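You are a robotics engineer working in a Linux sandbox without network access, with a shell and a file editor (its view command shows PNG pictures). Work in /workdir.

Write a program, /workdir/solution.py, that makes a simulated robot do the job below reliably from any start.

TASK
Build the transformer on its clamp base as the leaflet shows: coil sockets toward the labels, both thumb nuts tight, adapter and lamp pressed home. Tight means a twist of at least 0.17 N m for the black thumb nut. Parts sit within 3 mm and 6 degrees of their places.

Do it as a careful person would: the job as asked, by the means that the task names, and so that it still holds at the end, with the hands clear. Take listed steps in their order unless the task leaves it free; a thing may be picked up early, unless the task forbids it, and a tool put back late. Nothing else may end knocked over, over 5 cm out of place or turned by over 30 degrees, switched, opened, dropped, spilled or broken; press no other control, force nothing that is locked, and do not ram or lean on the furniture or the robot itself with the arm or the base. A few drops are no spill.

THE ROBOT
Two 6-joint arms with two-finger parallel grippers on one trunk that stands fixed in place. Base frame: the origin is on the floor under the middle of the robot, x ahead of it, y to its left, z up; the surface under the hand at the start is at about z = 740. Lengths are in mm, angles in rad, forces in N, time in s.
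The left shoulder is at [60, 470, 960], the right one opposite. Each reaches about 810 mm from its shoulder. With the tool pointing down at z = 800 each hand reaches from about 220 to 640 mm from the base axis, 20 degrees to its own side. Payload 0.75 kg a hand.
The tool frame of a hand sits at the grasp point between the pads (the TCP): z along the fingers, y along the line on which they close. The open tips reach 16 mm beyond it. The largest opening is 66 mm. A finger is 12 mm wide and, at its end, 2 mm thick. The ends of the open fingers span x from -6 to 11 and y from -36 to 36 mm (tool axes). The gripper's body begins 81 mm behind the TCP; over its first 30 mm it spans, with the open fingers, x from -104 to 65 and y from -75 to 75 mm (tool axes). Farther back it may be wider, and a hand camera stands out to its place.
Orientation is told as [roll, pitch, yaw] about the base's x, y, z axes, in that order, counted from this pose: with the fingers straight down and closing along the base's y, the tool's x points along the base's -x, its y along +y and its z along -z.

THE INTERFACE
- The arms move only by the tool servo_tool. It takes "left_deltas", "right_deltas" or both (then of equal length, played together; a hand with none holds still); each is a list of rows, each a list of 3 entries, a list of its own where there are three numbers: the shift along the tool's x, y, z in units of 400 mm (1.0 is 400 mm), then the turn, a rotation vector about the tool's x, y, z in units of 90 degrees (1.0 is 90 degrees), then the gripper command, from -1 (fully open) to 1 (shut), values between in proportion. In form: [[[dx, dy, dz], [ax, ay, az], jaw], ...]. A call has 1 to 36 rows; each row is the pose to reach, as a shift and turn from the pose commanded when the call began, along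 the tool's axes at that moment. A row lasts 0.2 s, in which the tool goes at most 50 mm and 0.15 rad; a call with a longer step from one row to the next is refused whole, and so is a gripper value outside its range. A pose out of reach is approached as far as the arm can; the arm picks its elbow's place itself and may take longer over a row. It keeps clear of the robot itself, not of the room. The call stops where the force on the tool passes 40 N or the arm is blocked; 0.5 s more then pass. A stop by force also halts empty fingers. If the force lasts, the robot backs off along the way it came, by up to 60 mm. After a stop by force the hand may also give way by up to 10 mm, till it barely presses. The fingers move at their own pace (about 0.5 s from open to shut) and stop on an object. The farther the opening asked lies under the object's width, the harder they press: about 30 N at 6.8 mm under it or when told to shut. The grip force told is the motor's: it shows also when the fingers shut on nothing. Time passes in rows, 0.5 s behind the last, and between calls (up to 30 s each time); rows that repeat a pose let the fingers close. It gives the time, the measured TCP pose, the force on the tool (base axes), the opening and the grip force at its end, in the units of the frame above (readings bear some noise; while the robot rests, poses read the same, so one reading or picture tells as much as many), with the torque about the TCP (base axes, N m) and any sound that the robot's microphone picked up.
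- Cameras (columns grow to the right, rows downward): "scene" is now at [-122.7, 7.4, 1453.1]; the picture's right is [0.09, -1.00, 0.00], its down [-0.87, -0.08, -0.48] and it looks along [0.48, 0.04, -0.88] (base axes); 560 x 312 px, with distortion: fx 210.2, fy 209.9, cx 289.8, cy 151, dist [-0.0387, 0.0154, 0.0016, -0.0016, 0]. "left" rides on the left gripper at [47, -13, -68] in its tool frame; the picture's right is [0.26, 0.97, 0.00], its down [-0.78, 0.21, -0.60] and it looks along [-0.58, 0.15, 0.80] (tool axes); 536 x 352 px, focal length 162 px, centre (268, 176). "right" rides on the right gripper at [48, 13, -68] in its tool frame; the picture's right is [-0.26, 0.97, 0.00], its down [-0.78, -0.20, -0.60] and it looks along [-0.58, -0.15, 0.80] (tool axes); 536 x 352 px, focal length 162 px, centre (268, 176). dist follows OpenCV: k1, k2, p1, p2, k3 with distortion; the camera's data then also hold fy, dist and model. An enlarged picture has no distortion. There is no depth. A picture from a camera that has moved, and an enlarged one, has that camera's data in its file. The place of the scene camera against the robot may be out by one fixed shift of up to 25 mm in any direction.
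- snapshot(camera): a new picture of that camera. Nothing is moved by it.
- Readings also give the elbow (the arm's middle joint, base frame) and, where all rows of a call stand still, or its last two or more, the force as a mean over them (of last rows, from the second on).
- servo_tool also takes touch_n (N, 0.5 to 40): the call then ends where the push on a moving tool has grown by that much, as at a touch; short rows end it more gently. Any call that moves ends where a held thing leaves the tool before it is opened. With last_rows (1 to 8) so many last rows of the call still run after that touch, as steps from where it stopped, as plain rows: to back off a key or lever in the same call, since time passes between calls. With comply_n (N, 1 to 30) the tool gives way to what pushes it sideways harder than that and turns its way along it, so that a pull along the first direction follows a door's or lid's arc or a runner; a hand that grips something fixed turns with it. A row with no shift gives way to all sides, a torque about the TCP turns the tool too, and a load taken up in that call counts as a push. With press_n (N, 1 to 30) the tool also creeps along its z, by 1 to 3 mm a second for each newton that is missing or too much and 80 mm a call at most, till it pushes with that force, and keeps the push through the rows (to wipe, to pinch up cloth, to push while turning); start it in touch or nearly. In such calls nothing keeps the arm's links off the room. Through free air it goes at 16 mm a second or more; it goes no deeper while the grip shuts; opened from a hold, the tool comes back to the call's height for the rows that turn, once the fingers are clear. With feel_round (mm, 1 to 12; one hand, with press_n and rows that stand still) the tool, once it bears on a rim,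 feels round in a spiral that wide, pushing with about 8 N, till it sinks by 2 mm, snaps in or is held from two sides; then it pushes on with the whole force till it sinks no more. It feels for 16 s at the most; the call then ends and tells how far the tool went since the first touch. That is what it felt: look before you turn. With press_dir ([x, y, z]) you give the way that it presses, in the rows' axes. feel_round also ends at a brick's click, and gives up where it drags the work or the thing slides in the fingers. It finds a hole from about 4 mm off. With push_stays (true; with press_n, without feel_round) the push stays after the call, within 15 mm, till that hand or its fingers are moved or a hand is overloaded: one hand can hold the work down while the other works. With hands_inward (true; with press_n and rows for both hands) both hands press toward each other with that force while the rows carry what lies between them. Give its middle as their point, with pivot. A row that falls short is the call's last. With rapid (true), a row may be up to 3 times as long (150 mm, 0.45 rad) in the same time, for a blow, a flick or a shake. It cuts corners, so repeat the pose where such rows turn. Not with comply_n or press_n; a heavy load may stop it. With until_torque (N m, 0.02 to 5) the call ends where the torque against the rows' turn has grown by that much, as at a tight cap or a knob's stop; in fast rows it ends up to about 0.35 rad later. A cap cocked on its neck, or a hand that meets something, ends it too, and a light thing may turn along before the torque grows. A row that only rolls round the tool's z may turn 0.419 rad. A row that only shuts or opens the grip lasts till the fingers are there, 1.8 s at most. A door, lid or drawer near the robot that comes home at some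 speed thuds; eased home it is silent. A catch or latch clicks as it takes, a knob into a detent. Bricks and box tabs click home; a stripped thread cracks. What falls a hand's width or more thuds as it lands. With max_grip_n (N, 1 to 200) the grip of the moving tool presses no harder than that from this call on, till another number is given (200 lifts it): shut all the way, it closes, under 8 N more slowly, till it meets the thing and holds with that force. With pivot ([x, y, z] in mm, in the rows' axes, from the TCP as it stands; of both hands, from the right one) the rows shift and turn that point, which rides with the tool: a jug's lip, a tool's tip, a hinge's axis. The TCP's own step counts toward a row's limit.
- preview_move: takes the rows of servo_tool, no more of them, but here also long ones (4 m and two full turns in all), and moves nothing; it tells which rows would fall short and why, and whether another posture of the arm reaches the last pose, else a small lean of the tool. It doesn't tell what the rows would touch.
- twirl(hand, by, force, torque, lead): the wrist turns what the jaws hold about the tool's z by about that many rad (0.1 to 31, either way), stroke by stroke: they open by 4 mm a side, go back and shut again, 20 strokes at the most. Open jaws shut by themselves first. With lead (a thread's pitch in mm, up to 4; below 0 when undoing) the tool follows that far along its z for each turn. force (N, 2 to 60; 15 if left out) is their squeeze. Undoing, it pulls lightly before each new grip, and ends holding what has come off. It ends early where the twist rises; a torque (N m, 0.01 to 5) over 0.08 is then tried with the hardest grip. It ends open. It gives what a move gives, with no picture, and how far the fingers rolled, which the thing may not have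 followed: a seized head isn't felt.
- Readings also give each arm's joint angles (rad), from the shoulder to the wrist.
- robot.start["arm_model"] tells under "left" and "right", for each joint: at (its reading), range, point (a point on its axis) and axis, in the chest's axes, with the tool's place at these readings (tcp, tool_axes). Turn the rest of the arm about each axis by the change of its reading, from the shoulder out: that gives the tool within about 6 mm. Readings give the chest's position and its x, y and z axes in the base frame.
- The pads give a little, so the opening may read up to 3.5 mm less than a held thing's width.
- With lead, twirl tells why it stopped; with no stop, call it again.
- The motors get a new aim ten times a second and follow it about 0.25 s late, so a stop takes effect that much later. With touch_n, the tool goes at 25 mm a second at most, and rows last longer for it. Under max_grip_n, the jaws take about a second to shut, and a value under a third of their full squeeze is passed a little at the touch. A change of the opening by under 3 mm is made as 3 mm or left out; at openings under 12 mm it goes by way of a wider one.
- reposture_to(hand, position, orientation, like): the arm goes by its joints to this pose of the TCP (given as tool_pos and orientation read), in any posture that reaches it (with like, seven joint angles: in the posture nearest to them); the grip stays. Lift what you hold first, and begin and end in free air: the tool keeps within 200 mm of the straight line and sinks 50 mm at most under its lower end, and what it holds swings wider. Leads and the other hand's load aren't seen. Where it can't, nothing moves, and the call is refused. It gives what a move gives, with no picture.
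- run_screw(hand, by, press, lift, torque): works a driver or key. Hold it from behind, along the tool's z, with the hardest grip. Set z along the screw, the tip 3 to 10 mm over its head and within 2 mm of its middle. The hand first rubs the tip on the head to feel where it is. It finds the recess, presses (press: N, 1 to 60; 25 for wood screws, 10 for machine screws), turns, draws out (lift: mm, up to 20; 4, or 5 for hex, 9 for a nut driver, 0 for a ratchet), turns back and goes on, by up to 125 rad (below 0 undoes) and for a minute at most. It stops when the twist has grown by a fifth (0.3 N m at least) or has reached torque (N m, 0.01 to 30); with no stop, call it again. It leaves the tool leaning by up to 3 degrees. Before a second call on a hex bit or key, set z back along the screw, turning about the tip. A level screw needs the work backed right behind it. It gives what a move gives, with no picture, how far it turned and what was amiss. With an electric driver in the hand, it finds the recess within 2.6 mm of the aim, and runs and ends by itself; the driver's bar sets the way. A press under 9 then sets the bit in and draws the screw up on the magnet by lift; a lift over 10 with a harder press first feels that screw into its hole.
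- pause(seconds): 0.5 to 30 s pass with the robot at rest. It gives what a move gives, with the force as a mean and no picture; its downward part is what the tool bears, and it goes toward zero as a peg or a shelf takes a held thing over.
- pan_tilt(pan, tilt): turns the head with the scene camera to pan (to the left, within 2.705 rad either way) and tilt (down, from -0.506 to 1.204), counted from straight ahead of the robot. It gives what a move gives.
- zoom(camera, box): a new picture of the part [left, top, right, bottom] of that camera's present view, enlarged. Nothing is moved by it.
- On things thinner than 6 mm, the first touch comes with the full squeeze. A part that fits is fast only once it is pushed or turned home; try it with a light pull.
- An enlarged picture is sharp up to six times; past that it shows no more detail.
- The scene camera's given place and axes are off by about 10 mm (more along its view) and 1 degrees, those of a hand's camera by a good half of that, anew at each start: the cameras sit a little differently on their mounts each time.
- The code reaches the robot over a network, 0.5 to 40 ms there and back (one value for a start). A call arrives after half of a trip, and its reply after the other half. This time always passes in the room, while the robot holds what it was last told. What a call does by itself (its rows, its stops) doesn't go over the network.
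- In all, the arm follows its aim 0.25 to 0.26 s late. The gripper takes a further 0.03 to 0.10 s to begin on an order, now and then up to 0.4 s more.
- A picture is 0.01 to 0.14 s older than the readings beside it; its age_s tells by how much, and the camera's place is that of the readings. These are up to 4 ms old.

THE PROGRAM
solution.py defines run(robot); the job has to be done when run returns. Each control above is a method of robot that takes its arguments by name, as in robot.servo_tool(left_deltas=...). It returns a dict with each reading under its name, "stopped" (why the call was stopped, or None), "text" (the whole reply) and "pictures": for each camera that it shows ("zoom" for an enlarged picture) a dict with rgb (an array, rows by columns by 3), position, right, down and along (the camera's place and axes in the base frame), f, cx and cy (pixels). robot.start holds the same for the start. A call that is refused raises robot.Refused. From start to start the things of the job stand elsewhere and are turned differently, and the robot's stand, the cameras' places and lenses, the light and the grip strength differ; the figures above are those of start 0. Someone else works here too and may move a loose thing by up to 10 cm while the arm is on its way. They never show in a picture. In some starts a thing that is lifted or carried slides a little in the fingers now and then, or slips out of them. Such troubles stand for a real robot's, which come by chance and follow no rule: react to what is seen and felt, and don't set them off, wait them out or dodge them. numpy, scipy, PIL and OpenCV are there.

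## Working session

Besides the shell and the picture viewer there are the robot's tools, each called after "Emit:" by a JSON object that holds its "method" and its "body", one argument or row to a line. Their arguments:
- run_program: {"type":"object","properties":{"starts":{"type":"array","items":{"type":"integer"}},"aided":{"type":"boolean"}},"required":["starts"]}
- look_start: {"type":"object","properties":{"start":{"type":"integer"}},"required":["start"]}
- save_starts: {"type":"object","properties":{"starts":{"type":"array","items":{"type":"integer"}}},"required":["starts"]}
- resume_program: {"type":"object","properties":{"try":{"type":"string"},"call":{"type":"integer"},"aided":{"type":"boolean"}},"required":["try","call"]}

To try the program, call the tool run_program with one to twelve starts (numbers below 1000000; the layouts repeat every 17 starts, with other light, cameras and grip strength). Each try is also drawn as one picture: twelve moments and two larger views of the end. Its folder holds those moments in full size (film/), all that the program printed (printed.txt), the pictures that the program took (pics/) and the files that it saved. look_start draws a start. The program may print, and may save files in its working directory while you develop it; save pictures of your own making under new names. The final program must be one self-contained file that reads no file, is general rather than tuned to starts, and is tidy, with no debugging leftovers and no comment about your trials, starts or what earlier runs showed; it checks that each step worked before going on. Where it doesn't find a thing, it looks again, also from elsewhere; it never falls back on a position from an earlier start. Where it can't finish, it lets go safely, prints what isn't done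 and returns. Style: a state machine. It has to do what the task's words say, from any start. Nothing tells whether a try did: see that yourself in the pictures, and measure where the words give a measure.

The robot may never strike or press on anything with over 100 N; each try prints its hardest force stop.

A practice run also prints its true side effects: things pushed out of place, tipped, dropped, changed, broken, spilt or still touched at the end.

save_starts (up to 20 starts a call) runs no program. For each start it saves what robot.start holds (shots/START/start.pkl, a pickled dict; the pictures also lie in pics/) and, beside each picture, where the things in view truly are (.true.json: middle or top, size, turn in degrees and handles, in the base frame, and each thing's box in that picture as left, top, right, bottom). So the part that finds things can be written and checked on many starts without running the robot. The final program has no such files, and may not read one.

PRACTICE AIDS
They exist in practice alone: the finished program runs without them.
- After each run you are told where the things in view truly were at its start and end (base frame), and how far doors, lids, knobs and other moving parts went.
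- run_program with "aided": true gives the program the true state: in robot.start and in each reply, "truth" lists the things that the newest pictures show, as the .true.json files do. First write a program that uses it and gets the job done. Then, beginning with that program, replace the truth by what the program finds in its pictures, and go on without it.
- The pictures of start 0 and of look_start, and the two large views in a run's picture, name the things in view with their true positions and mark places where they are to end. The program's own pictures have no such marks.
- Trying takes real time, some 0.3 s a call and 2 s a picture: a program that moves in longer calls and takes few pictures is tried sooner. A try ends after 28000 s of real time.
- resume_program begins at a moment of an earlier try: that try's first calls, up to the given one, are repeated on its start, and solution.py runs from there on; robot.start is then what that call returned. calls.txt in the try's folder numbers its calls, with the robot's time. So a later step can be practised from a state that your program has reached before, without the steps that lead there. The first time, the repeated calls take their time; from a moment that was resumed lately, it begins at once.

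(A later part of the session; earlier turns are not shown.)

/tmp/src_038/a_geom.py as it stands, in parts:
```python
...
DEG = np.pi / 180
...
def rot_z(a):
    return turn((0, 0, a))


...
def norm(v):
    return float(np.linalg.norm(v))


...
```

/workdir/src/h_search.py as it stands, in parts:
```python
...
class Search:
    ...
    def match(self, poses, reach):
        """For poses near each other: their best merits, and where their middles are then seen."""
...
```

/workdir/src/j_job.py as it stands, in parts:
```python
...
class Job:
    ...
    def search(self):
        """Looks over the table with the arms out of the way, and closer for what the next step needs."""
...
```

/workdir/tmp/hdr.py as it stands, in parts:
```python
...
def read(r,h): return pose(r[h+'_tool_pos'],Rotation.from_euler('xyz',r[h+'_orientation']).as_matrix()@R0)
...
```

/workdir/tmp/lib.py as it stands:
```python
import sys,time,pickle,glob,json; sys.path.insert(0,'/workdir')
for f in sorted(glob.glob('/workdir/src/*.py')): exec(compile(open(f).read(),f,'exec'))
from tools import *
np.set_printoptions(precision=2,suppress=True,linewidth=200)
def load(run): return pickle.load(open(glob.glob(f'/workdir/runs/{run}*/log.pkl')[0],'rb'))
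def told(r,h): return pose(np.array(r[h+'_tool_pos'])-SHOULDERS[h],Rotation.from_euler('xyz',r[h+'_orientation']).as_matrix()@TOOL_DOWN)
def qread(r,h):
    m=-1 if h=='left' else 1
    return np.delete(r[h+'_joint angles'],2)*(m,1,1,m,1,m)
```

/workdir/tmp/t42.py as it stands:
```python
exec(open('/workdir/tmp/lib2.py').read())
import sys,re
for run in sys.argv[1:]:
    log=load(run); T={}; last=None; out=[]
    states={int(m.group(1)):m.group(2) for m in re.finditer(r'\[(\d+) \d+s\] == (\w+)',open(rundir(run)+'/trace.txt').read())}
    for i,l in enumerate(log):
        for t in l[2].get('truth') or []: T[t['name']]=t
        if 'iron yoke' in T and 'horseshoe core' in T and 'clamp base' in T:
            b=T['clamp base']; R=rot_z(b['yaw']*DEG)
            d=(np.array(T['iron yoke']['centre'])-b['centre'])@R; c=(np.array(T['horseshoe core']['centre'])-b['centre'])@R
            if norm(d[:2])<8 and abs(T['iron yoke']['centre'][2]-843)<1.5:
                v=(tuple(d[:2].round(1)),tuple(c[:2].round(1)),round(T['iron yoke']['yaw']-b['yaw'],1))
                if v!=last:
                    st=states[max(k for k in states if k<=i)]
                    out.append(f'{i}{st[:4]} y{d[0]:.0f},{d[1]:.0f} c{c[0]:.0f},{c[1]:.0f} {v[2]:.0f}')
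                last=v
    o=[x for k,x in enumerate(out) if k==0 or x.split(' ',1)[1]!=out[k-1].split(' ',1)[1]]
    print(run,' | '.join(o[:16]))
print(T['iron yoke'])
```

Emit:
{"method": "run_program", "body": {
  "starts": [75,76,77,79,80,81,82,83,84,85,86,87],
  "aided": true
}}

```text
start 75: the program ran to its end; ended at 1081 s after 940 calls; force stops 0; side effects: none; picture: runs/043_start75/film.png
truly, at the start (base frame, mm): horseshoe core middle [324.0, 245.0, 784.0], turned -14.0 degrees; iron yoke middle [273.0, 64.0, 750.0], turned 95.0 degrees; clamp bar middle [522.0, 265.0, 764.0], turned -90.0 degrees; blue coil middle [441.0, -156.0, 771.0], turned 86.0 degrees; red coil middle [432.0, -95.0, 771.0], turned -90.0 degrees; black thumb nut middle [569.0, -143.0, 756.0], turned 105.0 degrees; black thumb nut middle [345.0, -170.0, 756.0], turned 90.0 degrees; coax adapter middle [475.0, -288.0, 748.0], turned 170.0 degrees; white lamp module middle [602.0, -246.0, 748.0], turned 177.0 degrees; clamp base middle [445.0, 70.0, 813.0], turned -90.0 degrees; transformer kit board middle [435.0, 70.0, 754.0], turned -90.0 degrees; transformer leaflet middle [715.0, 203.0, 873.0], turned -83.0 degrees
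truly, at the end (base frame, mm): horseshoe core middle [445.0, 70.0, 798.0], turned -90.0 degrees; iron yoke middle [445.0, 70.0, 843.0], turned -90.0 degrees; clamp bar middle [445.0, 70.0, 858.0], turned 90.0 degrees; blue coil middle [433.0, 106.0, 805.0], turned -91.0 degrees; red coil middle [432.0, 34.0, 805.0], turned -90.0 degrees; black thumb nut middle [445.0, 152.0, 871.0], turned -115.0 degrees; black thumb nut middle [445.0, -12.0, 871.0], turned -118.0 degrees; coax adapter middle [409.0, 106.0, 815.0], turned 89.0 degrees; white lamp module middle [408.0, 34.0, 817.0], turned 90.0 degrees; orange resistor module middle [528.0, 598.0, 767.0], turned -90.0 degrees; brown resistor module middle [529.0, 643.0, 767.0], turned -90.0 degrees; link module middle [579.0, 598.0, 767.0], turned -90.0 degrees; transistor module middle [529.0, 688.0, 767.0], turned -90.0 degrees; link module middle [580.0, 643.0, 767.0], turned -90.0 degrees
blue coil: the right arm cannot reach
The transformer is built.

start 76: the program ran to its end; ended at 1018 s after 867 calls; force stops 0; side effects: none; picture: runs/043_start76/film.png
truly, at the start (base frame, mm): horseshoe core middle [452.0, 256.0, 784.0], turned 8.0 degrees; iron yoke middle [301.0, 202.0, 759.0], turned -106.0 degrees; clamp bar middle [522.0, 265.0, 764.0], turned -90.0 degrees; blue coil middle [412.0, -173.0, 771.0], turned 105.0 degrees; red coil middle [433.0, -95.0, 771.0], turned -90.0 degrees; black thumb nut middle [567.0, -92.0, 756.0], turned -164.0 degrees; black thumb nut middle [345.0, -170.0, 756.0], turned 90.0 degrees; coax adapter middle [461.0, -276.0, 748.0], turned -95.0 degrees; white lamp module middle [578.0, 51.0, 755.0], turned 2.0 degrees; clamp base middle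 [445.0, 70.0, 813.0], turned -90.0 degrees; transformer kit board middle [435.0, 70.0, 754.0], turned -90.0 degrees; blue cloth middle [764.0, -225.0, 763.0], its own corners [[787.0, -183.0, 741.0], [835.0, -295.0, 746.0], [657.0, -260.0, 741.0], [706.0, -100.0, 747.0]], 20% lying open; transformer leaflet middle [731.0, 128.0, 873.0], turned -91.0 degrees
truly, at the end (base frame, mm): horseshoe core middle [444.0, 70.0, 798.0], turned 90.0 degrees; iron yoke middle [444.0, 69.0, 843.0], turned 90.0 degrees; clamp bar middle [444.0, 70.0, 858.0], turned 90.0 degrees; blue coil middle [431.0, 105.0, 805.0], turned -91.0 degrees; red coil middle [431.0, 34.0, 805.0], turned -89.0 degrees; black thumb nut middle [444.0, 152.0, 871.0], turned -102.0 degrees; black thumb nut middle [444.0, -12.0, 871.0], turned -56.0 degrees; coax adapter middle [407.0, 106.0, 815.0], turned 89.0 degrees; white lamp module middle [407.0, 33.0, 817.0], turned 90.0 degrees; orange resistor module middle [528.0, 598.0, 767.0], turned -90.0 degrees; brown resistor module middle [528.0, 643.0, 767.0], turned -90.0 degrees; link module middle [579.0, 598.0, 767.0], turned -90.0 degrees; transistor module middle [528.0, 688.0, 767.0], turned -90.0 degrees
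blue coil: it is not where it was
The transformer is built.

start 77: the program ran to its end; ended at 970 s after 853 calls; force stops 0; side effects: none; picture: runs/043_start77/film.png
truly, at the start (base frame, mm): horseshoe core middle [450.0, 265.0, 784.0], turned -90.0 degrees; iron yoke middle [333.0, 288.0, 759.0], turned -32.0 degrees; clamp bar middle [522.0, 265.0, 764.0], turned -90.0 degrees; blue coil middle [432.0, -180.0, 771.0], turned -90.0 degrees; red coil middle [608.0, -130.0, 767.0], turned -79.0 degrees; black thumb nut middle [507.0, -92.0, 756.0], turned 82.0 degrees; black thumb nut middle [345.0, -170.0, 756.0], turned 90.0 degrees; coax adapter middle [533.0, -255.0, 751.0], turned -178.0 degrees; white lamp module middle [301.0, -214.0, 757.0], turned -65.0 degrees; clamp base middle [445.0, 70.0, 813.0], turned -90.0 degrees; transformer kit board middle [435.0, 70.0, 754.0], turned -90.0 degrees; transformer leaflet middle [743.0, 153.0, 873.0], turned -90.0 degrees
truly, at the end (base frame, mm): horseshoe core middle [445.0, 70.0, 798.0], turned 90.0 degrees; iron yoke middle [445.0, 71.0, 843.0], turned 90.0 degrees; clamp bar middle [445.0, 70.0, 858.0], turned 90.0 degrees; blue coil middle [432.0, 106.0, 805.0], turned -91.0 degrees; red coil middle [432.0, 35.0, 805.0], turned -90.0 degrees; black thumb nut middle [445.0, 152.0, 871.0], turned 84.0 degrees; black thumb nut middle [445.0, -12.0, 871.0], turned -75.0 degrees; coax adapter middle [408.0, 107.0, 815.0], turned 89.0 degrees; white lamp module middle [408.0, 35.0, 817.0], turned 90.0 degrees; orange resistor module middle [528.0, 598.0, 767.0], turned -90.0 degrees; brown resistor module middle [529.0, 643.0, 767.0], turned -90.0 degrees; link module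 middle [579.0, 598.0, 767.0], turned -90.0 degrees; transistor module middle [529.0, 688.0, 767.0], turned -90.0 degrees
The transformer is built.

start 79: the program ran to its end; ended at 955 s after 870 calls; force stops 0; side effects: none; picture: runs/043_start79/film.png
truly, at the start (base frame, mm): horseshoe core middle [566.0, 278.0, 784.0], turned 85.0 degrees; iron yoke middle [303.0, 257.0, 759.0], turned 114.0 degrees; clamp bar middle [522.0, 265.0, 764.0], turned -90.0 degrees; blue coil middle [433.0, -180.0, 771.0], turned -90.0 degrees; red coil middle [592.0, -210.0, 767.0], turned -9.0 degrees; black thumb nut middle [301.0, -154.0, 756.0], turned 17.0 degrees; black thumb nut middle [345.0, -170.0, 756.0], turned 90.0 degrees; coax adapter middle [503.0, -276.0, 748.0], turned -116.0 degrees; white lamp module middle [568.0, 136.0, 757.0], turned -77.0 degrees; clamp base middle [445.0, 70.0, 813.0], turned -90.0 degrees; transformer kit board middle [435.0, 70.0, 754.0], turned -90.0 degrees; transformer leaflet middle [723.0, 115.0, 873.0], turned -90.0 degrees
truly, at the end (base frame, mm): horseshoe core middle [444.0, 69.0, 798.0], turned 89.0 degrees; iron yoke middle [444.0, 68.0, 843.0], turned -90.0 degrees; clamp bar middle [445.0, 69.0, 858.0], turned 90.0 degrees; blue coil middle [432.0, 104.0, 805.0], turned -91.0 degrees; red coil middle [431.0, 35.0, 805.0], turned -91.0 degrees; black thumb nut middle [444.0, -13.0, 871.0], turned 32.0 degrees; black thumb nut middle [445.0, 151.0, 871.0], turned 22.0 degrees; coax adapter middle [407.0, 104.0, 815.0], turned 89.0 degrees; white lamp module middle [407.0, 35.0, 817.0], turned 89.0 degrees; orange resistor module middle [528.0, 598.0, 767.0], turned -90.0 degrees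; brown resistor module middle [529.0, 643.0, 767.0], turned -90.0 degrees; link module middle [579.0, 598.0, 767.0], turned -90.0 degrees; transistor module middle [529.0, 688.0, 767.0], turned -90.0 degrees
blue coil: it is not where it was
The transformer is built.

start 80: the program ran to its end; ended at 909 s after 821 calls; force stops 0; side effects: none; picture: runs/043_start80/film.png
truly, at the start (base frame, mm): horseshoe core middle [471.0, 265.0, 784.0], turned -94.0 degrees; iron yoke middle [375.0, 265.0, 759.0], turned -90.0 degrees; clamp bar middle [522.0, 265.0, 764.0], turned -90.0 degrees; blue coil middle [433.0, -180.0, 771.0], turned -90.0 degrees; red coil middle [474.0, -95.0, 771.0], turned -91.0 degrees; black thumb nut middle [632.0, -120.0, 747.0], turned -166.0 degrees; black thumb nut middle [345.0, -170.0, 756.0], turned 90.0 degrees; coax adapter middle [382.0, -263.0, 748.0], turned -110.0 degrees; white lamp module middle [592.0, -173.0, 748.0], turned 177.0 degrees; clamp base middle [445.0, 70.0, 813.0], turned -90.0 degrees; transformer kit board middle [435.0, 70.0, 754.0], turned -90.0 degrees; transformer leaflet middle [721.0, 128.0, 873.0], turned -93.0 degrees
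truly, at the end (base frame, mm): horseshoe core middle [445.0, 70.0, 798.0], turned -90.0 degrees; iron yoke middle [444.0, 70.0, 843.0], turned 90.0 degrees; clamp bar middle [445.0, 69.0, 858.0], turned -90.0 degrees; blue coil middle [432.0, 105.0, 805.0], turned -92.0 degrees; red coil middle [432.0, 34.0, 805.0], turned -90.0 degrees; black thumb nut middle [445.0, 152.0, 871.0], turned 160.0 degrees; black thumb nut middle [445.0, -12.0, 871.0], turned -73.0 degrees; coax adapter middle [408.0, 106.0, 815.0], turned 88.0 degrees; white lamp module middle [407.0, 34.0, 817.0], turned 90.0 degrees; orange resistor module middle [528.0, 598.0, 767.0], turned -90.0 degrees; brown resistor module middle [529.0, 643.0, 767.0], turned -90.0 degrees; link module middle [579.0, 598.0, 767.0], turned -90.0 degrees; transistor module middle [529.0, 688.0, 767.0], turned -90.0 degrees
The transformer is built.

start 81: the program ran to its end; ended at 979 s after 838 calls; force stops 0; side effects: none; picture: runs/043_start81/film.png
truly, at the start (base frame, mm): horseshoe core middle [450.0, 265.0, 784.0], turned -90.0 degrees; iron yoke middle [314.0, 242.0, 759.0], turned 110.0 degrees; clamp bar middle [522.0, 265.0, 764.0], turned -90.0 degrees; blue coil middle [417.0, -158.0, 771.0], turned 5.0 degrees; red coil middle [542.0, -271.0, 767.0], turned 150.0 degrees; black thumb nut middle [626.0, -99.0, 747.0], turned -115.0 degrees; black thumb nut middle [345.0, -170.0, 756.0], turned 90.0 degrees; coax adapter middle [389.0, -257.0, 750.0], turned -173.0 degrees; white lamp module middle [489.0, -115.0, 757.0], turned 109.0 degrees; clamp base middle [445.0, 70.0, 813.0], turned -90.0 degrees; transformer kit board middle [435.0, 70.0, 754.0],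 turned -90.0 degrees
truly, at the end (base frame, mm): horseshoe core middle [444.0, 69.0, 798.0], turned 90.0 degrees; iron yoke middle [443.0, 69.0, 843.0], turned -90.0 degrees; clamp bar middle [444.0, 69.0, 858.0], turned -90.0 degrees; blue coil middle [432.0, 105.0, 805.0], turned -92.0 degrees; red coil middle [432.0, 34.0, 805.0], turned -90.0 degrees; black thumb nut middle [445.0, 152.0, 871.0], turned -29.0 degrees; black thumb nut middle [445.0, -12.0, 871.0], turned -69.0 degrees; coax adapter middle [407.0, 106.0, 815.0], turned 88.0 degrees; white lamp module middle [407.0, 33.0, 817.0], turned 90.0 degrees; orange resistor module middle [528.0, 598.0, 767.0], turned -90.0 degrees; brown resistor module middle [528.0, 643.0, 767.0], turned -90.0 degrees; link module middle [579.0, 598.0, 767.0], turned -90.0 degrees; transistor module middle [528.0, 688.0, 767.0], turned -90.0 degrees
The transformer is built.

start 82: the program ran to its end; ended at 842 s after 772 calls; force stops 0; side effects: none; picture: runs/043_start82/film.png
truly, at the start (base frame, mm): horseshoe core middle [305.0, 121.0, 784.0], turned -93.0 degrees; iron yoke middle [598.0, 86.0, 750.0], turned -94.0 degrees; clamp bar middle [522.0, 165.0, 764.0], turned -90.0 degrees; blue coil middle [432.0, -280.0, 771.0], turned -90.0 degrees; red coil middle [589.0, -309.0, 768.0], turned 56.0 degrees; black thumb nut middle [304.0, -27.0, 756.0], turned -132.0 degrees; black thumb nut middle [345.0, -270.0, 756.0], turned 90.0 degrees; coax adapter middle [475.0, -353.0, 754.0], turned 137.0 degrees; white lamp module middle [289.0, -279.0, 754.0], turned 126.0 degrees; clamp base middle [445.0, -30.0, 813.0], turned -90.0 degrees; transformer kit board middle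 [435.0, -30.0, 754.0], turned -90.0 degrees; transformer leaflet middle [727.0, 92.0, 873.0], turned -89.0 degrees
truly, at the end (base frame, mm): horseshoe core middle [445.0, -30.0, 798.0], turned -90.0 degrees; iron yoke middle [446.0, -30.0, 843.0], turned -89.0 degrees; clamp bar middle [445.0, -29.0, 858.0], turned -90.0 degrees; blue coil middle [432.0, 5.0, 805.0], turned -89.0 degrees; red coil middle [433.0, -64.0, 805.0], turned -94.0 degrees; black thumb nut middle [444.0, 53.0, 871.0], turned -81.0 degrees; black thumb nut middle [445.0, -111.0, 871.0], turned 123.0 degrees; coax adapter middle [408.0, 5.0, 815.0], turned 91.0 degrees; white lamp module middle [409.0, -63.0, 818.0], turned 86.0 degrees; orange resistor module middle [528.0, 498.0, 767.0], turned -90.0 degrees; brown resistor module middle [529.0, 543.0, 767.0], turned -90.0 degrees; transistor module middle [529.0, 588.0, 767.0], turned -90.0 degrees; link module middle [579.0, 498.0, 767.0], turned -90.0 degrees; link module middle [580.0, 543.0, 767.0], turned -90.0 degrees; orange resistor module middle [580.0, 588.0, 767.0], turned -90.0 degrees
The transformer is built.

start 83: the program ran to its end; ended at 921 s after 826 calls; force stops 0; side effects: none; picture: runs/043_start83/film.png
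truly, at the start (base frame, mm): horseshoe core middle [620.0, 308.0, 750.0], turned 87.0 degrees; iron yoke middle [397.0, 285.0, 759.0], turned -73.0 degrees; clamp bar middle [522.0, 265.0, 764.0], turned -90.0 degrees; blue coil middle [411.0, -174.0, 771.0], turned -98.0 degrees; red coil middle [362.0, -91.0, 771.0], turned -82.0 degrees; black thumb nut middle [302.0, 156.0, 756.0], turned 57.0 degrees; black thumb nut middle [332.0, -260.0, 747.0], turned 123.0 degrees; coax adapter middle [431.0, -250.0, 754.0], turned -14.0 degrees; white lamp module middle [600.0, -170.0, 748.0], turned -3.0 degrees; clamp base middle [445.0, 70.0, 813.0], turned -90.0 degrees; transformer kit board middle [435.0, 70.0, 754.0], turned -90.0 degrees
truly, at the end (base frame, mm): horseshoe core middle [444.0, 71.0, 798.0], turned 90.0 degrees; iron yoke middle [443.0, 70.0, 843.0], turned -90.0 degrees; clamp bar middle [445.0, 70.0, 858.0], turned 90.0 degrees; blue coil middle [432.0, 106.0, 805.0], turned -91.0 degrees; red coil middle [432.0, 35.0, 805.0], turned -90.0 degrees; black thumb nut middle [445.0, 152.0, 871.0], turned 32.0 degrees; black thumb nut middle [445.0, -12.0, 871.0], turned -87.0 degrees; coax adapter middle [407.0, 107.0, 816.0], turned 89.0 degrees; white lamp module middle [408.0, 35.0, 817.0], turned 90.0 degrees; orange resistor module middle [528.0, 598.0, 767.0], turned -90.0 degrees; brown resistor module middle [528.0, 643.0, 767.0], turned -90.0 degrees; link module middle [579.0, 598.0, 767.0], turned -90.0 degrees; transistor module middle [528.0, 688.0, 767.0], turned -90.0 degrees
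The transformer is built.

start 84: the program ran to its end; ended at 857 s after 751 calls; force stops 0; side effects: none; picture: runs/043_start84/film.png
truly, at the start (base frame, mm): horseshoe core middle [524.0, 212.0, 784.0], turned 106.0 degrees; iron yoke middle [397.0, 241.0, 759.0], turned -172.0 degrees; clamp bar middle [572.0, 215.0, 764.0], turned -90.0 degrees; blue coil middle [448.0, -210.0, 771.0], turned -33.0 degrees; red coil middle [636.0, -240.0, 769.0], turned 127.0 degrees; black thumb nut middle [313.0, -326.0, 747.0], turned -161.0 degrees; black thumb nut middle [382.0, -238.0, 756.0], turned -93.0 degrees; coax adapter middle [552.0, -302.0, 754.0], turned 40.0 degrees; white lamp module middle [616.0, -316.0, 748.0], turned 75.0 degrees; clamp base middle [495.0, 20.0, 813.0], turned -90.0 degrees; transformer kit board middle [485.0, 20.0, 754.0], turned -90.0 degrees
truly, at the end (base frame, mm): horseshoe core middle [494.0, 20.0, 798.0], turned 90.0 degrees; iron yoke middle [492.0, 18.0, 843.0], turned -90.0 degrees; clamp bar middle [495.0, 19.0, 858.0], turned -90.0 degrees; blue coil middle [482.0, 55.0, 805.0], turned -90.0 degrees; red coil middle [482.0, -16.0, 805.0], turned -90.0 degrees; black thumb nut middle [494.0, -63.0, 871.0], turned 38.0 degrees; black thumb nut middle [495.0, 101.0, 871.0], turned 97.0 degrees; coax adapter middle [458.0, 55.0, 815.0], turned 90.0 degrees; white lamp module middle [457.0, -17.0, 817.0], turned 90.0 degrees; orange resistor module middle [578.0, 548.0, 767.0], turned -90.0 degrees; brown resistor module middle [579.0, 593.0, 767.0], turned -90.0 degrees
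The transformer is built.

start 85: the program ran to its end; ended at 918 s after 804 calls; force stops 0; side effects: none; picture: runs/043_start85/film.png
truly, at the start (base frame, mm): horseshoe core middle [450.0, 265.0, 784.0], turned -90.0 degrees; iron yoke middle [334.0, 255.0, 759.0], turned 29.0 degrees; clamp bar middle [522.0, 265.0, 764.0], turned -90.0 degrees; blue coil middle [433.0, -180.0, 771.0], turned -90.0 degrees; red coil middle [437.0, -98.0, 771.0], turned 81.0 degrees; black thumb nut middle [324.0, -232.0, 756.0], turned 83.0 degrees; black thumb nut middle [345.0, -170.0, 756.0], turned 90.0 degrees; coax adapter middle [478.0, -247.0, 755.0], turned -67.0 degrees; white lamp module middle [302.0, -26.0, 757.0], turned 141.0 degrees; clamp base middle [445.0, 70.0, 813.0], turned -90.0 degrees; transformer kit board middle [435.0, 70.0, 754.0], turned -90.0 degrees; transformer leaflet middle [729.0, 134.0, 873.0], turned -86.0 degrees
truly, at the end (base frame, mm): horseshoe core middle [444.0, 70.0, 798.0], turned 90.0 degrees; iron yoke middle [446.0, 69.0, 843.0], turned -90.0 degrees; clamp bar middle [444.0, 70.0, 858.0], turned 90.0 degrees; blue coil middle [432.0, 105.0, 805.0], turned -91.0 degrees; red coil middle [432.0, 34.0, 805.0], turned -89.0 degrees; black thumb nut middle [445.0, -12.0, 871.0], turned -45.0 degrees; black thumb nut middle [445.0, 152.0, 871.0], turned 43.0 degrees; coax adapter middle [408.0, 106.0, 815.0], turned 89.0 degrees; white lamp module middle [408.0, 33.0, 817.0], turned 91.0 degrees; orange resistor module middle [528.0, 598.0, 767.0], turned -90.0 degrees; brown resistor module middle [528.0, 643.0, 767.0], turned -90.0 degrees; link module middle [579.0, 598.0, 767.0], turned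 -90.0 degrees; transistor module middle [528.0, 688.0, 767.0], turned -90.0 degrees
The transformer is built.

start 86: the program ran to its end; ended at 869 s after 789 calls; force stops 0; side effects: none; picture: runs/043_start86/film.png
truly, at the start (base frame, mm): horseshoe core middle [308.0, -2.0, 775.0], turned 85.0 degrees; iron yoke middle [640.0, 185.0, 750.0], turned -91.0 degrees; clamp bar middle [572.0, 215.0, 764.0], turned -90.0 degrees; blue coil middle [482.0, -230.0, 771.0], turned -90.0 degrees; red coil middle [355.0, -307.0, 769.0], turned -31.0 degrees; black thumb nut middle [488.0, -173.0, 756.0], turned -48.0 degrees; black thumb nut middle [395.0, -220.0, 756.0], turned 90.0 degrees; coax adapter middle [446.0, -328.0, 748.0], turned 158.0 degrees; white lamp module middle [644.0, -246.0, 748.0], turned -44.0 degrees; clamp base middle [495.0, 20.0, 813.0], turned -90.0 degrees; transformer kit board middle [485.0, 20.0, 754.0], turned -90.0 degrees
truly, at the end (base frame, mm): horseshoe core middle [494.0, 19.0, 798.0], turned 90.0 degrees; iron yoke middle [495.0, 20.0, 843.0], turned -90.0 degrees; clamp bar middle [496.0, 20.0, 858.0], turned -90.0 degrees; blue coil middle [482.0, 54.0, 805.0], turned -90.0 degrees; red coil middle [482.0, -16.0, 805.0], turned -90.0 degrees; black thumb nut middle [495.0, 102.0, 871.0], turned -12.0 degrees; black thumb nut middle [495.0, -62.0, 871.0], turned -147.0 degrees; coax adapter middle [458.0, 54.0, 815.0], turned 90.0 degrees; white lamp module middle [458.0, -17.0, 817.0], turned 90.0 degrees; orange resistor module middle [578.0, 548.0, 767.0], turned -90.0 degrees; brown resistor module middle [579.0, 593.0, 767.0], turned -90.0 degrees; transistor module middle [579.0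, 638.0, 767.0], turned -90.0 degrees
The transformer is built.

start 87: the program ran to its end; ended at 983 s after 950 calls; force stops 0; side effects: none; picture: runs/043_start87/film.png
truly, at the start (base frame, mm): horseshoe core middle [500.0, 215.0, 784.0], turned -90.0 degrees; iron yoke middle [323.0, 224.0, 750.0], turned -76.0 degrees; clamp bar middle [572.0, 215.0, 764.0], turned -90.0 degrees; blue coil middle [469.0, -227.0, 771.0], turned 136.0 degrees; red coil middle [635.0, -190.0, 768.0], turned 180.0 degrees; black thumb nut middle [353.0, -153.0, 756.0], turned 128.0 degrees; black thumb nut middle [384.0, -262.0, 756.0], turned -161.0 degrees; coax adapter middle [575.0, -241.0, 779.0], turned -90.0 degrees; white lamp module middle [647.0, -281.0, 748.0], turned -111.0 degrees; clamp base middle [495.0, 20.0, 813.0], turned -90.0 degrees; transformer kit board middle [485.0, 20.0, 754.0], turned -90.0 degrees
truly, at the end (base frame, mm): horseshoe core middle [495.0, 19.0, 798.0], turned -90.0 degrees; iron yoke middle [497.0, 19.0, 843.0], turned 90.0 degrees; clamp bar middle [495.0, 18.0, 858.0], turned -90.0 degrees; blue coil middle [482.0, 54.0, 805.0], turned -90.0 degrees; red coil middle [482.0, -16.0, 805.0], turned -90.0 degrees; black thumb nut middle [495.0, 101.0, 871.0], turned 179.0 degrees; black thumb nut middle [494.0, -63.0, 871.0], turned 99.0 degrees; coax adapter middle [458.0, 54.0, 815.0], turned -90.0 degrees; white lamp module middle [458.0, -16.0, 817.0], turned 90.0 degrees; orange resistor module middle [578.0, 548.0, 767.0], turned -90.0 degrees; brown resistor module middle [579.0, 593.0, 767.0], turned -90.0 degrees
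core: the left arm was stopped: stopped in row 5 (left hand): the held thing left the tool; the commanded pose is now the measured one
core: it comes down on the rim
The transformer is built.
```

```bash
cd /workdir; sed -i 's/o\[:16\]/o[:int(os.environ.get("N",16))]/' tmp/t42.py; N=60 python tmp/t42.py 043_start84 043_start87 2>&1 | cut -c1-1100; grep "check \|released" runs/043_start84/trace.txt | cut -c1-200; grep "push" runs/043_start82/trace.txt runs/043_start83/trace.txt | cut -c1-140
```

```text
043_start84 220land y0,1 c-1,0 0 | 229land y1,-1 c0,0 0 | 273rele y1,-2 c0,0 1 | 570run_ y-0,-2 c-1,0 1 | 571run_ y-0,-2 c-1,0 0 | 664pres y-0,-3 c-1,0 0 | 668rele y-0,-3 c-1,-1 0 | 698set_ y-0,-2 c-1,0 0 | 735pres y-0,-3 c-1,-1 0 | 743rele y1,-3 c-1,-1 0
043_start87 424alig y-0,-1 c1,-0 180 | 427land y1,1 c1,-0 180 | 429land y2,1 c1,-0 180 | 433land y0,0 c1,-0 180 | 436land y1,1 c1,-0 180 | 522inse y0,1 c0,0 180 | 538run_ y1,1 c0,0 180 | 553run_ y0,1 c0,0 180 | 554run_ y1,1 c0,0 180 | 555run_ y0,1 c0,0 180 | 586run_ y1,1 c1,-0 180 | 625tigh y0,1 c0,0 180 | 640tigh y1,1 c1,-0 180 | 691rele y0,1 c0,0 180 | 754run_ y1,1 c0,0 180 | 856gras y1,2 c0,1 180 | 870inse y1,1 c0,0 180 | 884pres y1,-0 c0,0 180 | 889rele y1,-0 c-0,-1 180 | 890rele y1,1 c0,0 180 | 927inse y1,1 c-0,-1 180 | 929inse y1,1 c0,0 180 | 933pres y0,2 c0,0 180 | 934pres y0,1 c0,0 180 | 942rele y0,0 c-0,-1 180 | 943rele y0,2 c0,0 180
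{'name': 'iron yoke', 'centre': [497.0, 19.0, 843.0], 'size': [90.0, 20.0, 20.0], 'yaw': 90.0, 'tilt': 0, 'foot_top_z': [833.0, 853.0]}
[40 59s] == check (139)
[79 94s]   released [-0.3  0.4 -0.4  0.4  0.1 -0. ] T[0. 0. 0.] y180 t0
[79 94s] == check (190)
[83 102s]   check core 0.72 [ 0.2 -0.2 -1.1  0.3  0.2  0.1] T[0. 0. 0.] y180 t0
[124 151s]   released [-0.8 -0.4  0.4 -0.2 -0.2 -0.2] T[-1. -0.  0.] y0 t0
[124 151s] == check (262)
[128 160s]   check blue coil 0.66 [-0.9 -0.2 -0.4  1.  -0.4 -0.5] T[-1. -0.  0.] y0 t0
[189 233s]   released [ 0.1  0.  -0.1  0.1  0.7  0.1] T[-1. -0.  0.] y0 t1
[189 233s] == check (364)
[192 239s]   check red coil 0.72 [-0.2 -0.5 -0.4 -0.1  0.4 -0. ] T[-1. -0.  0.] y0 t1
[234 278s]   released [ 1.  -0.4 -0.1 -0.2  1.   0.1] T[ 1. -1.  0.] y0 t0
[234 278s] == check (425)
[237 285s]   check yoke 0.81 [ 0.9 -0.4 -0.3  0.4 -0.  -0. ] T[ 1. -1.  0.] y0 t0
[275 320s]   released [ 0.4 -0.6  0.1  1.2  0.1  0.3] T[1. 0. 0.] y0 t0
[275 320s] == check (483)
[278 326s]   check yoke 0.78 [ 0.5 -1.5  0.2  1.5 -0.7 -0.3] bar 0.75 [ 0.1 -0.1 -0.6  1.2 -0.3 -0.3] T[1. 0. 0.] y0 t0
[315 368s]   released [-0.7 -0.3  2.7  1.3  0.9  0. ] T[0. 0. 6.] y231 t0
[449 521s] == check (732)
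[452 525s]   check thumb nut 0.59 [-0.2  0.4 -1.   0.1  0.4  0. ] T[0. 0. 0.] y187 t0
[488 561s]   released [ 0.2 -0.8  3.6 -0.3 -0.2  0. ] T[0. 0. 6.] y159 t0
[618 712s] == check (996)
[621 715s]   check thumb nut 0.6 [ 0.1  0.8 -1.3 -1.   0.6 -0. ] T[ 0. -1.  0.] y128 t0
[671 765s]   released [ 0.4  0.6 -1.2  0.5  0.3 -0.1] T[-1. -0. -1.] y180 t2
[671 765s] == check (1077)
[675 774s]   check adapter 0.62 [ 0.1  1.3 -0.7  1.2  0.2  0.2] T[-1. -0. -1.] y180 t2
[746 844s]   released [ 0.9 -0.6 -0.1  0.7 -0.3  0.5] T[ 1. -2. -1.] y180 t2
[746 844s] == check (1200)
[750 852s]   check lamp 0.7 [ 1.2 -1.3  0.4  2.4  0.2  0.1] T[ 1. -2. -1.] y180 t2
runs/043_start82/trace.txt:[712 781s]   push 10 [-1.3, -3.7, 12.0] None T[ 1. -0.  3.] y180 t1
runs/043_start82/trace.txt:[716 783s]   push 16 [1.6, 0.8, 14.4] snap T[ 1. -0. -1.] y180 t1
runs/043_start82/trace.txt:[761 828s]   push 10 [-0.9, 0.5, 12.9] None T[1. 0. 3.] y181 t1
runs/043_start82/trace.txt:[765 830s]   push 16 [3.2, 8.0, 17.0] snap T[ 2.  0. -1.] y181 t1
runs/043_start83/trace.txt:[752 839s]   push 10 [3.3, -3.7, 14.4] None T[-1. -0.  5.] y180 t2
runs/043_start83/trace.txt:[756 841s]   push 16 [6.8, -8.4, 18.8] None T[-1. -0.  5.] y179 t2
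runs/043_start83/trace.txt:[760 843s]   push 22 [8.3, -9.9, 18.0] None T[-2. -2.  3.] y179 t3
runs/043_start83/trace.txt:[764 846s]   push 28 [13.5, -14.4, 18.8] None T[-2. -2. -0.] y179 t4
runs/043_start83/trace.txt:[810 899s]   push 10 [-4.1, -12.0, 14.3] None T[-1. -0.  4.] y180 t1
runs/043_start83/trace.txt:[814 901s]   push 16 [-0.4, -3.1, 18.4] None T[-1. -0.  4.] y180 t1
runs/043_start83/trace.txt:[818 903s]   push 22 [4.7, 6.8, 19.8] snap T[ 0. -2. -2.] y180 t2
```

```bash
cd /workdir; cat > tmp/t63.py <<'E'
exec(open('/workdir/tmp/lib2.py').read())
import sys,re,glob
np.set_printoptions(precision=1,suppress=True)
out=[]
for pat in sys.argv[1:]:
  for d in sorted(glob.glob('/workdir/runs/'+pat+'_*')):
    run=os.path.basename(d); tr=open(d+'/trace.txt').read().split('\n')
    L=[(int(m.group(1)),l) for l in tr if (m:=re.match(r'\[(\d+) ',l))]
    ck_=[(c,np.array(re.search(r'yoke \S+ \[(.*?)\]',l).group(1).split(),float),'bar' in l) for c,l in L if ' check ' in l and 'yoke' in l and '==' not in l]
    pre=[x for x in ck_ if not x[2]]; post=[x for x in ck_ if x[2]]
    if not pre or not post: continue
    c1=post[-1][0]; pre=[x for x in pre if x[0]<c1]
    last=[l for c,l in L if 'off seat' in l and c<c1][-1]
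    h=np.array(re.search(r'\[([^\[]*?)\] F',last).group(1).split(),float)
    log=load(run); T={}; S=[]
    for i,l in enumerate(log):
        for t in l[2].get('truth') or []: T[t['name']]=t
        if 'iron yoke' in T and 'clamp base' in T and 'horseshoe core' in T:
            b=T['clamp base']; R=rot_z(b['yaw']*DEG)
            S.append((i,*((np.array(T['iron yoke']['centre'])-b['centre'])@R)[:2],*((np.array(T['iron yoke']['centre'])-T['horseshoe core']['centre'])@R)[:2]))
    S=np.array(S); at=lambda c:S[S[:,0]>=c-1][0,1:3]
    end=S[-150:,1:].mean(0)
    print(run[:3],run[9:],'est',pre[-1][1][:2],'->',post[-1][1][:2],'true',at(pre[-1][0]).round()+0,'->',at(c1).round()+0,'end',end[:2],'%.1f %.1f'%(norm(end[:2]),norm(end[2:])),'bar',h[:5])
E
python tmp/t63.py 038 042 043 2>&1 | cut -c1-170
```

```text
038 46 est [0.4 0.5] -> [-0.1 -0.1] true [0. 0.] -> [1. 0.] end [0.5 0.3] 0.6 0.4 bar [-0.6  0.3  1.  -0.2  0.5]
038 47 est [-0.4  0.8] -> [-0.4  0.4] true [0. 1.] -> [0. 1.] end [0.  1.5] 1.5 0.6 bar [0.4 0.3 0.6 0.1 0.3]
038 55 est [0.1 1.1] -> [-0.2  0.7] true [0. 1.] -> [0. 1.] end [0.  0.8] 0.8 0.8 bar [ 0.3  0.2  1.4 -0.3  0.3]
038 58 est [-0.4  0.3] -> [-0.6 -0.2] true [0. 0.] -> [0. 0.] end [0.  0.2] 0.2 0.6 bar [ 0.3  0.5  2.1 -0.1  0.3]
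038 59 est [ 0.6 -0.3] -> [ 0.1 -0.9] true [1. 0.] -> [1. 0.] end [1.  0.8] 1.3 1.3 bar [ 0.8  0.5  3.3  0.2 -0.1]
038 60 est [-0.2  0.2] -> [-0.6 -0.3] true [0. 0.] -> [0. 0.] end [ 0.4 -0.4] 0.6 0.8 bar [-0.6  0.2  1.2 -0.4  0.5]
038 61 est [0.8 0.4] -> [1.  0.2] true [0. 0.] -> [0. 0.] end [0.7 0.9] 1.1 1.2 bar [ 0.3  0.2  1.9 -0.1  0. ]
038 62 est [0.3 1. ] -> [-0.7  0.1] true [0. 0.] -> [0. 0.] end [0.5 0.4] 0.7 0.5 bar [-0.5 -0.3  1.3  0.1  0. ]
038 63 est [-0.5 -0. ] -> [-0.2 -0.1] true [0. 0.] -> [0. 0.] end [ 0.9 -0.1] 0.9 0.1 bar [-0.2  0.1 -0.4 -0.2  0. ]
042 64 est [1.  0.2] -> [ 0.3 -0.5] true [1. 0.] -> [1. 0.] end [1.1 0. ] 1.1 1.0 bar [-0.   0.2  1.1 -0.3  0.1]
042 65 est [ 0.5 -0.7] -> [ 0.3 -1.7] true [ 1. -1.] -> [ 1. -2.] end [ 1.  -1.7] 1.9 1.7 bar [-0.5  0.5  1.7 -0.1  0. ]
042 66 est [-0.3  0.3] -> [-0.3 -0.1] true [0. 0.] -> [0. 0.] end [-0.9  0.3] 1.0 0.3 bar [-0.4  0.7  1.3 -0.2 -0. ]
042 67 est [0.7 0.9] -> [0.1 0.1] true [1. 0.] -> [1. 0.] end [0.4 0. ] 0.4 0.4 bar [-0.2  0.1  2.3 -0.2  0.3]
042 68 est [1.3 0.6] -> [ 0.4 -0.6] true [1. 0.] -> [1. 0.] end [ 1.5 -0.1] 1.5 1.4 bar [ 0.6 -0.2  1.  -0.6  0.4]
042 69 est [0.8 1. ] -> [0.1 0.3] true [1. 1.] -> [1. 1.] end [1.  0.9] 1.4 1.4 bar [ 0.3  0.4  1.7  0.  -0. ]
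042 70 est [0.1 1.1] -> [0.1 0.7] true [0. 1.] -> [1. 1.] end [1. 1.] 1.4 1.0 bar [ 0.6  0.4  2.6 -0.1  0.1]
042 71 est [0.5 0.8] -> [0.1 0.3] true [0. 0.] -> [0. 0.] end [-0. -0.] 0.0 0.0 bar [ 0.5 -0.   2.8  0.4  0. ]
042 72 est [0.2 0.7] -> [-0.   0.3] true [0. 1.] -> [0. 1.] end [0.  0.9] 0.9 0.7 bar [-0.1  0.2  0.8  0.2 -0.3]
042 73 est [0.5 0.1] -> [-0.1 -1. ] true [ 0. -1.] -> [ 0. -1.] end [ 0.1 -0.9] 0.9 0.8 bar [ 0.2 -0.3  1.6  0.2  0.5]
042 74 est [0.1 1.4] -> [-0.2  0.6] true [1. 1.] -> [1. 1.] end [0.9 1.8] 2.0 1.5 bar [-0.4  0.5  1.5  0.8 -0.1]
042 78 est [-0.   0.2] -> [-0.1  0. ] true [0. 0.] -> [0. 0.] end [0.  0.7] 0.7 0.7 bar [ 0.3 -0.2  0.6 -0.2  0.2]
043 75 est [-0.6 -0.5] -> [-0.7 -0.7] true [0. 0.] -> [0. 0.] end [-0.  -0.1] 0.1 0.9 bar [-0.  -0.1 -0.6 -0.2  0.2]
043 76 est [0.2 0.6] -> [0.2 0.3] true [1. 0.] -> [1. 0.] end [0.9 0.8] 1.3 0.6 bar [-0.3 -0.7  0.9 -0.2 -0. ]
043 77 est [-0.9  0. ] -> [-1.2 -0.5] true [-1.  0.] -> [-1.  0.] end [-1.  -1.2] 1.6 1.4 bar [ 0.   0.5  2.4 -0.1 -0. ]
043 79 est [0.5 0.5] -> [0.7 0.3] true [1. 0.] -> [1. 0.] end [ 1.  -0.1] 1.0 1.0 bar [ 0.2 -0.5  2.1 -0.1  0.2]
043 80 est [-0.6  0.6] -> [-0.6  0.2] true [0. 1.] -> [0. 1.] end [0.  0.4] 0.4 0.4 bar [ 0.1 -0.3 -0.3 -0.4  0.1]
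043 81 est [ 0.9 -0.3] -> [ 0.2 -1. ] true [ 1. -1.] -> [ 1. -1.] end [ 1.  -1.4] 1.7 1.1 bar [ 0.7  0.2  5.6  0.3 -0. ]
043 82 est [0.5 0.6] -> [-0. -0.] true [1. 0.] -> [1. 0.] end [1.  0.3] 1.1 0.3 bar [-1.1  0.2  1.7  0.  -0.1]
043 83 est [0.2 0. ] -> [-0.3 -0.9] true [ 1. -1.] -> [ 1. -1.] end [ 0.6 -1.7] 1.8 1.5 bar [ 0.2 -0.   2.2  0.  -0. ]
043 84 est [ 0.9 -0.4] -> [ 0.5 -1.5] true [ 1. -1.] -> [ 1. -2.] end [ 0.1 -2.3] 2.3 2.3 bar [ 0.4 -0.1  2.6  0.4  0.6]
043 85 est [0.7 1. ] -> [0.1 0.2] true [1. 1.] -> [1. 1.] end [1.  0.8] 1.3 1.4 bar [-0.  -1.   0.6 -0.2  0.1]
043 86 est [-0.2  1.1] -> [-0.4  0.7] true [0. 1.] -> [0. 1.] end [0.  0.8] 0.8 1.2 bar [-0.4  0.4  1.4  0.2  0. ]
043 87 est [0.8 1.4] -> [0.7 1. ] true [1. 1.] -> [1. 1.] end [0.9 1.1] 1.4 1.4 bar [-0.  -0.5  1.8  0.1  0.2]
```

```bash
cd /workdir; grep -v "  fit " runs/043_start83/trace.txt | awk -F'[[ ]' '$2>=745 && $2<=780' | cut -c1-170; cat tmp/t56.py; python - <<'E'
exec(open('/workdir/tmp/lib2.py').read())
log=load('043_start83'); last=None
for i,l in enumerate(log):
    for t in l[2].get('truth') or []:
        if t['name']=='coax adapter' and i>745:
            v=(t['centre'],t['tilt'],t['foot_top_z'])
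            if v!=last: print(i,v,l[2].get('heard'))
            last=v
E
```

```text
[747 836s]   off seat [-0.2  1.3 10.4  3.   0.2 -0.2] F [-0.6, 1.2, 6.9] T[-1. -0. 10.] y179 t1
[750 837s]   off seat [-0.3  1.7  8.5  0.4 -0.  -0.2] F [-4.5, 7.1, 7.6] T[-1.  0.  8.] y180 t2
[750 837s] == press (1161)
[752 839s]   push 10 [3.3, -3.7, 14.4] None T[-1. -0.  5.] y180 t2
[754 839s]   off seat [-0.6  1.5  5.3  0.4  0.2 -0.3] F [3.3, -3.7, 14.4] T[-1. -0.  5.] y180 t2
[756 841s]   push 16 [6.8, -8.4, 18.8] None T[-1. -0.  5.] y179 t2
[758 841s]   off seat [-0.6  1.   4.4  0.1  0.5 -0.5] F [6.8, -8.4, 18.8] T[-1. -0.  5.] y179 t2
[760 843s]   push 22 [8.3, -9.9, 18.0] None T[-2. -2.  3.] y179 t3
[762 843s]   off seat [-1.2 -0.7  2.6  0.6  0.3 -0.6] F [8.3, -9.9, 18.0] T[-2. -2.  3.] y179 t3
[764 846s]   push 28 [13.5, -14.4, 18.8] None T[-2. -2. -0.] y179 t4
[766 846s]   off seat [-1.4 -1.  -0.2  1.4  0.5 -0.7] F [13.5, -14.4, 18.8] T[-2. -2. -0.] y179 t4
[766 846s] == release (1184)
[769 850s]   released [-1.1 -0.3 -0.2  1.2  0.2 -1. ] T[-2. -2. -0.] y179 t2
[769 850s] == check (1189)
[773 858s]   check adapter 0.67 [-1.2 -0.8  0.7  0.7 -0.4 -1.3] T[-2. -2. -0.] y179 t2
[773 858s] == choose (1197)
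[773 858s] lamp right at [ 602.4 -168.6  748.5   90.    -2.2   -2.2] grasp [  0.   12.6   5.6  95.8 -95.8  47.3] rest False
[773 858s] == approach (1197)
[779 869s]    locate right lamp False 1.1 [ 602.  -169.3  748.5   89.9   -2.2   -2.3] 0.66
[779 869s] == grasp (1213)
exec(open('/workdir/tmp/lib2.py').read())
import re,sys
for d in sorted(glob.glob('/workdir/runs/'+sys.argv[1]+'_*')):
    run=os.path.basename(d); log=load(run); out=[]; cur=None
    for l in open(d+'/trace.txt'):
        m=re.match(r'\[(\d+) \d+s\] +push (\d+) \[(.*?)\] (.*?)(T\[|$)',l)
        if m:
            i=int(m.group(1)); k,r=log[i][1],log[i][2]; h='left' if 'left_deltas' in k else 'right'
            R=Rotation.from_euler('xyz',r[h+'_orientation']).as_matrix()@TOOL_DOWN; F=np.array(eval(m.group(3)))
            if m.group(2)=='10': cur=[f'{h[0]}{np.arccos(-R[2,2])/DEG:.0f}°',''];out.append(cur)
            cur[1]=f'p{m.group(2)} lat{norm(F[:2]):.0f} z{F[2]:.0f} '+('SNAP' if 'snap' in m.group(4) else '--')
    print(run,' | '.join(' '.join(c) for c in out))
746 ([408.0, 106.0, 826.0], 1, [800.0, 852.0]) None
748 ([408.0, 106.0, 824.0], 2, [798.0, 850.0]) None
750 ([409.0, 106.0, 824.0], 2, [798.0, 850.0]) None
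752 ([408.0, 106.0, 821.0], 2, [795.0, 847.0]) None
760 ([407.0, 107.0, 819.0], 3, [793.0, 845.0]) None
762 ([406.0, 107.0, 819.0], 3, [792.0, 845.0]) None
764 ([406.0, 107.0, 816.0], 4, [790.0, 843.0]) None
767 ([407.0, 107.0, 816.0], 2, [790.0, 842.0]) None
797 ([408.0, 107.0, 816.0], 2, [790.0, 843.0]) None
808 ([408.0, 108.0, 816.0], 2, [790.0, 843.0]) None
810 ([408.0, 107.0, 816.0], 2, [790.0, 842.0]) None
818 ([407.0, 107.0, 816.0], 2, [790.0, 842.0]) snap
```

```bash
cd /workdir; cat > tmp/t64.py <<'E'
exec(open('/workdir/tmp/lib2.py').read())
import sys,re,glob,collections
C=collections.Counter()
for pat in sys.argv[1:]:
  for d in sorted(glob.glob('/workdir/runs/'+pat+'_*')):
    run=os.path.basename(d); log=load(run); T={}; snaps=[]
    for i,l in enumerate(log):
        for t in l[2].get('truth') or []: T[t['name']]=t
        if l[2].get('heard'): snaps.append((i,str(l[2]['heard'])))
    n=sum('snap' in s for _,s in snaps)
    try: v=tuple((T[k]['centre'][2],T[k]['foot_top_z'][0],T[k]['tilt'],T[c]['tilt'],T[c]['centre'][2]) for k,c in (('coax adapter','blue coil'),('white lamp module','red coil')))
    except KeyError: continue
    if n!=2 or v[0][0]!=815 or v[1][0]!=817: print(run,n,v,snaps)
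    else: C[v[0]]+=1; C[v[1]]+=1
for k,v in sorted(C.items()): print(k,v)
E
python tmp/t64.py 035 036 038 042 043 2>&1 | cut -c1-260
```

```text
035_start45 1 ((815.0, 789.0, 1, 1, 805.0), (817.0, 789.0, 2, 2, 805.0)) [(816, 'snap')]
035_start46 1 ((815.0, 789.0, 1, 1, 805.0), (757.0, 749.0, 90, 1, 805.0)) [(852, 'snap')]
035_start47 0 ((815.0, 789.0, 2, 2, 805.0), (757.0, 749.0, 90, 1, 805.0)) []
036_start46 1 ((815.0, 789.0, 1, 1, 805.0), (757.0, 749.0, 90, 1, 805.0)) [(812, 'snap')]
036_start47 1 ((815.0, 789.0, 2, 1, 805.0), (757.0, 749.0, 90, 1, 805.0)) [(733, 'snap')]
036_start55 1 ((815.0, 789.0, 1, 1, 805.0), (757.0, 749.0, 90, 1, 805.0)) [(714, 'snap')]
036_start56 2 ((815.0, 789.0, 2, 2, 805.0), (818.0, 790.0, 1, 1, 805.0)) [(794, 'snap'), (1224, 'snap')]
038_start55 1 ((815.0, 789.0, 1, 1, 805.0), (817.0, 789.0, 1, 1, 805.0)) [(828, 'snap')]
038_start56 0 ((748.0, 740.0, 90, 1, 805.0), (757.0, 749.0, 90, 1, 805.0)) []
038_start61 0 ((815.0, 789.0, 1, 1, 805.0), (748.0, 740.0, 90, 1, 805.0)) []
038_start63 1 ((815.0, 789.0, 1, 1, 805.0), (817.0, 789.0, 2, 1, 805.0)) [(772, 'snap')]
042_start66 1 ((815.0, 789.0, 2, 1, 805.0), (817.0, 789.0, 2, 2, 805.0)) [(933, 'snap')]
042_start73 1 ((815.0, 789.0, 2, 2, 805.0), (817.0, 789.0, 1, 1, 805.0)) [(725, 'snap')]
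043_start77 1 ((815.0, 789.0, 2, 1, 805.0), (817.0, 789.0, 2, 2, 805.0)) [(845, 'snap')]
043_start82 2 ((815.0, 789.0, 2, 2, 805.0), (818.0, 790.0, 0, 0, 805.0)) [(716, 'snap'), (765, 'snap')]
043_start83 1 ((816.0, 790.0, 2, 2, 805.0), (817.0, 789.0, 1, 1, 805.0)) [(818, 'snap')]
(815.0, 789.0, 1, 1, 805.0) 18
(815.0, 789.0, 1, 2, 805.0) 2
(815.0, 789.0, 2, 1, 805.0) 2
(815.0, 789.0, 2, 2, 805.0) 16
(817.0, 789.0, 1, 1, 805.0) 26
(817.0, 789.0, 1, 2, 805.0) 2
(817.0, 789.0, 2, 1, 805.0) 1
(817.0, 789.0, 2, 2, 805.0) 8
(817.0, 790.0, 1, 0, 805.0) 1
```

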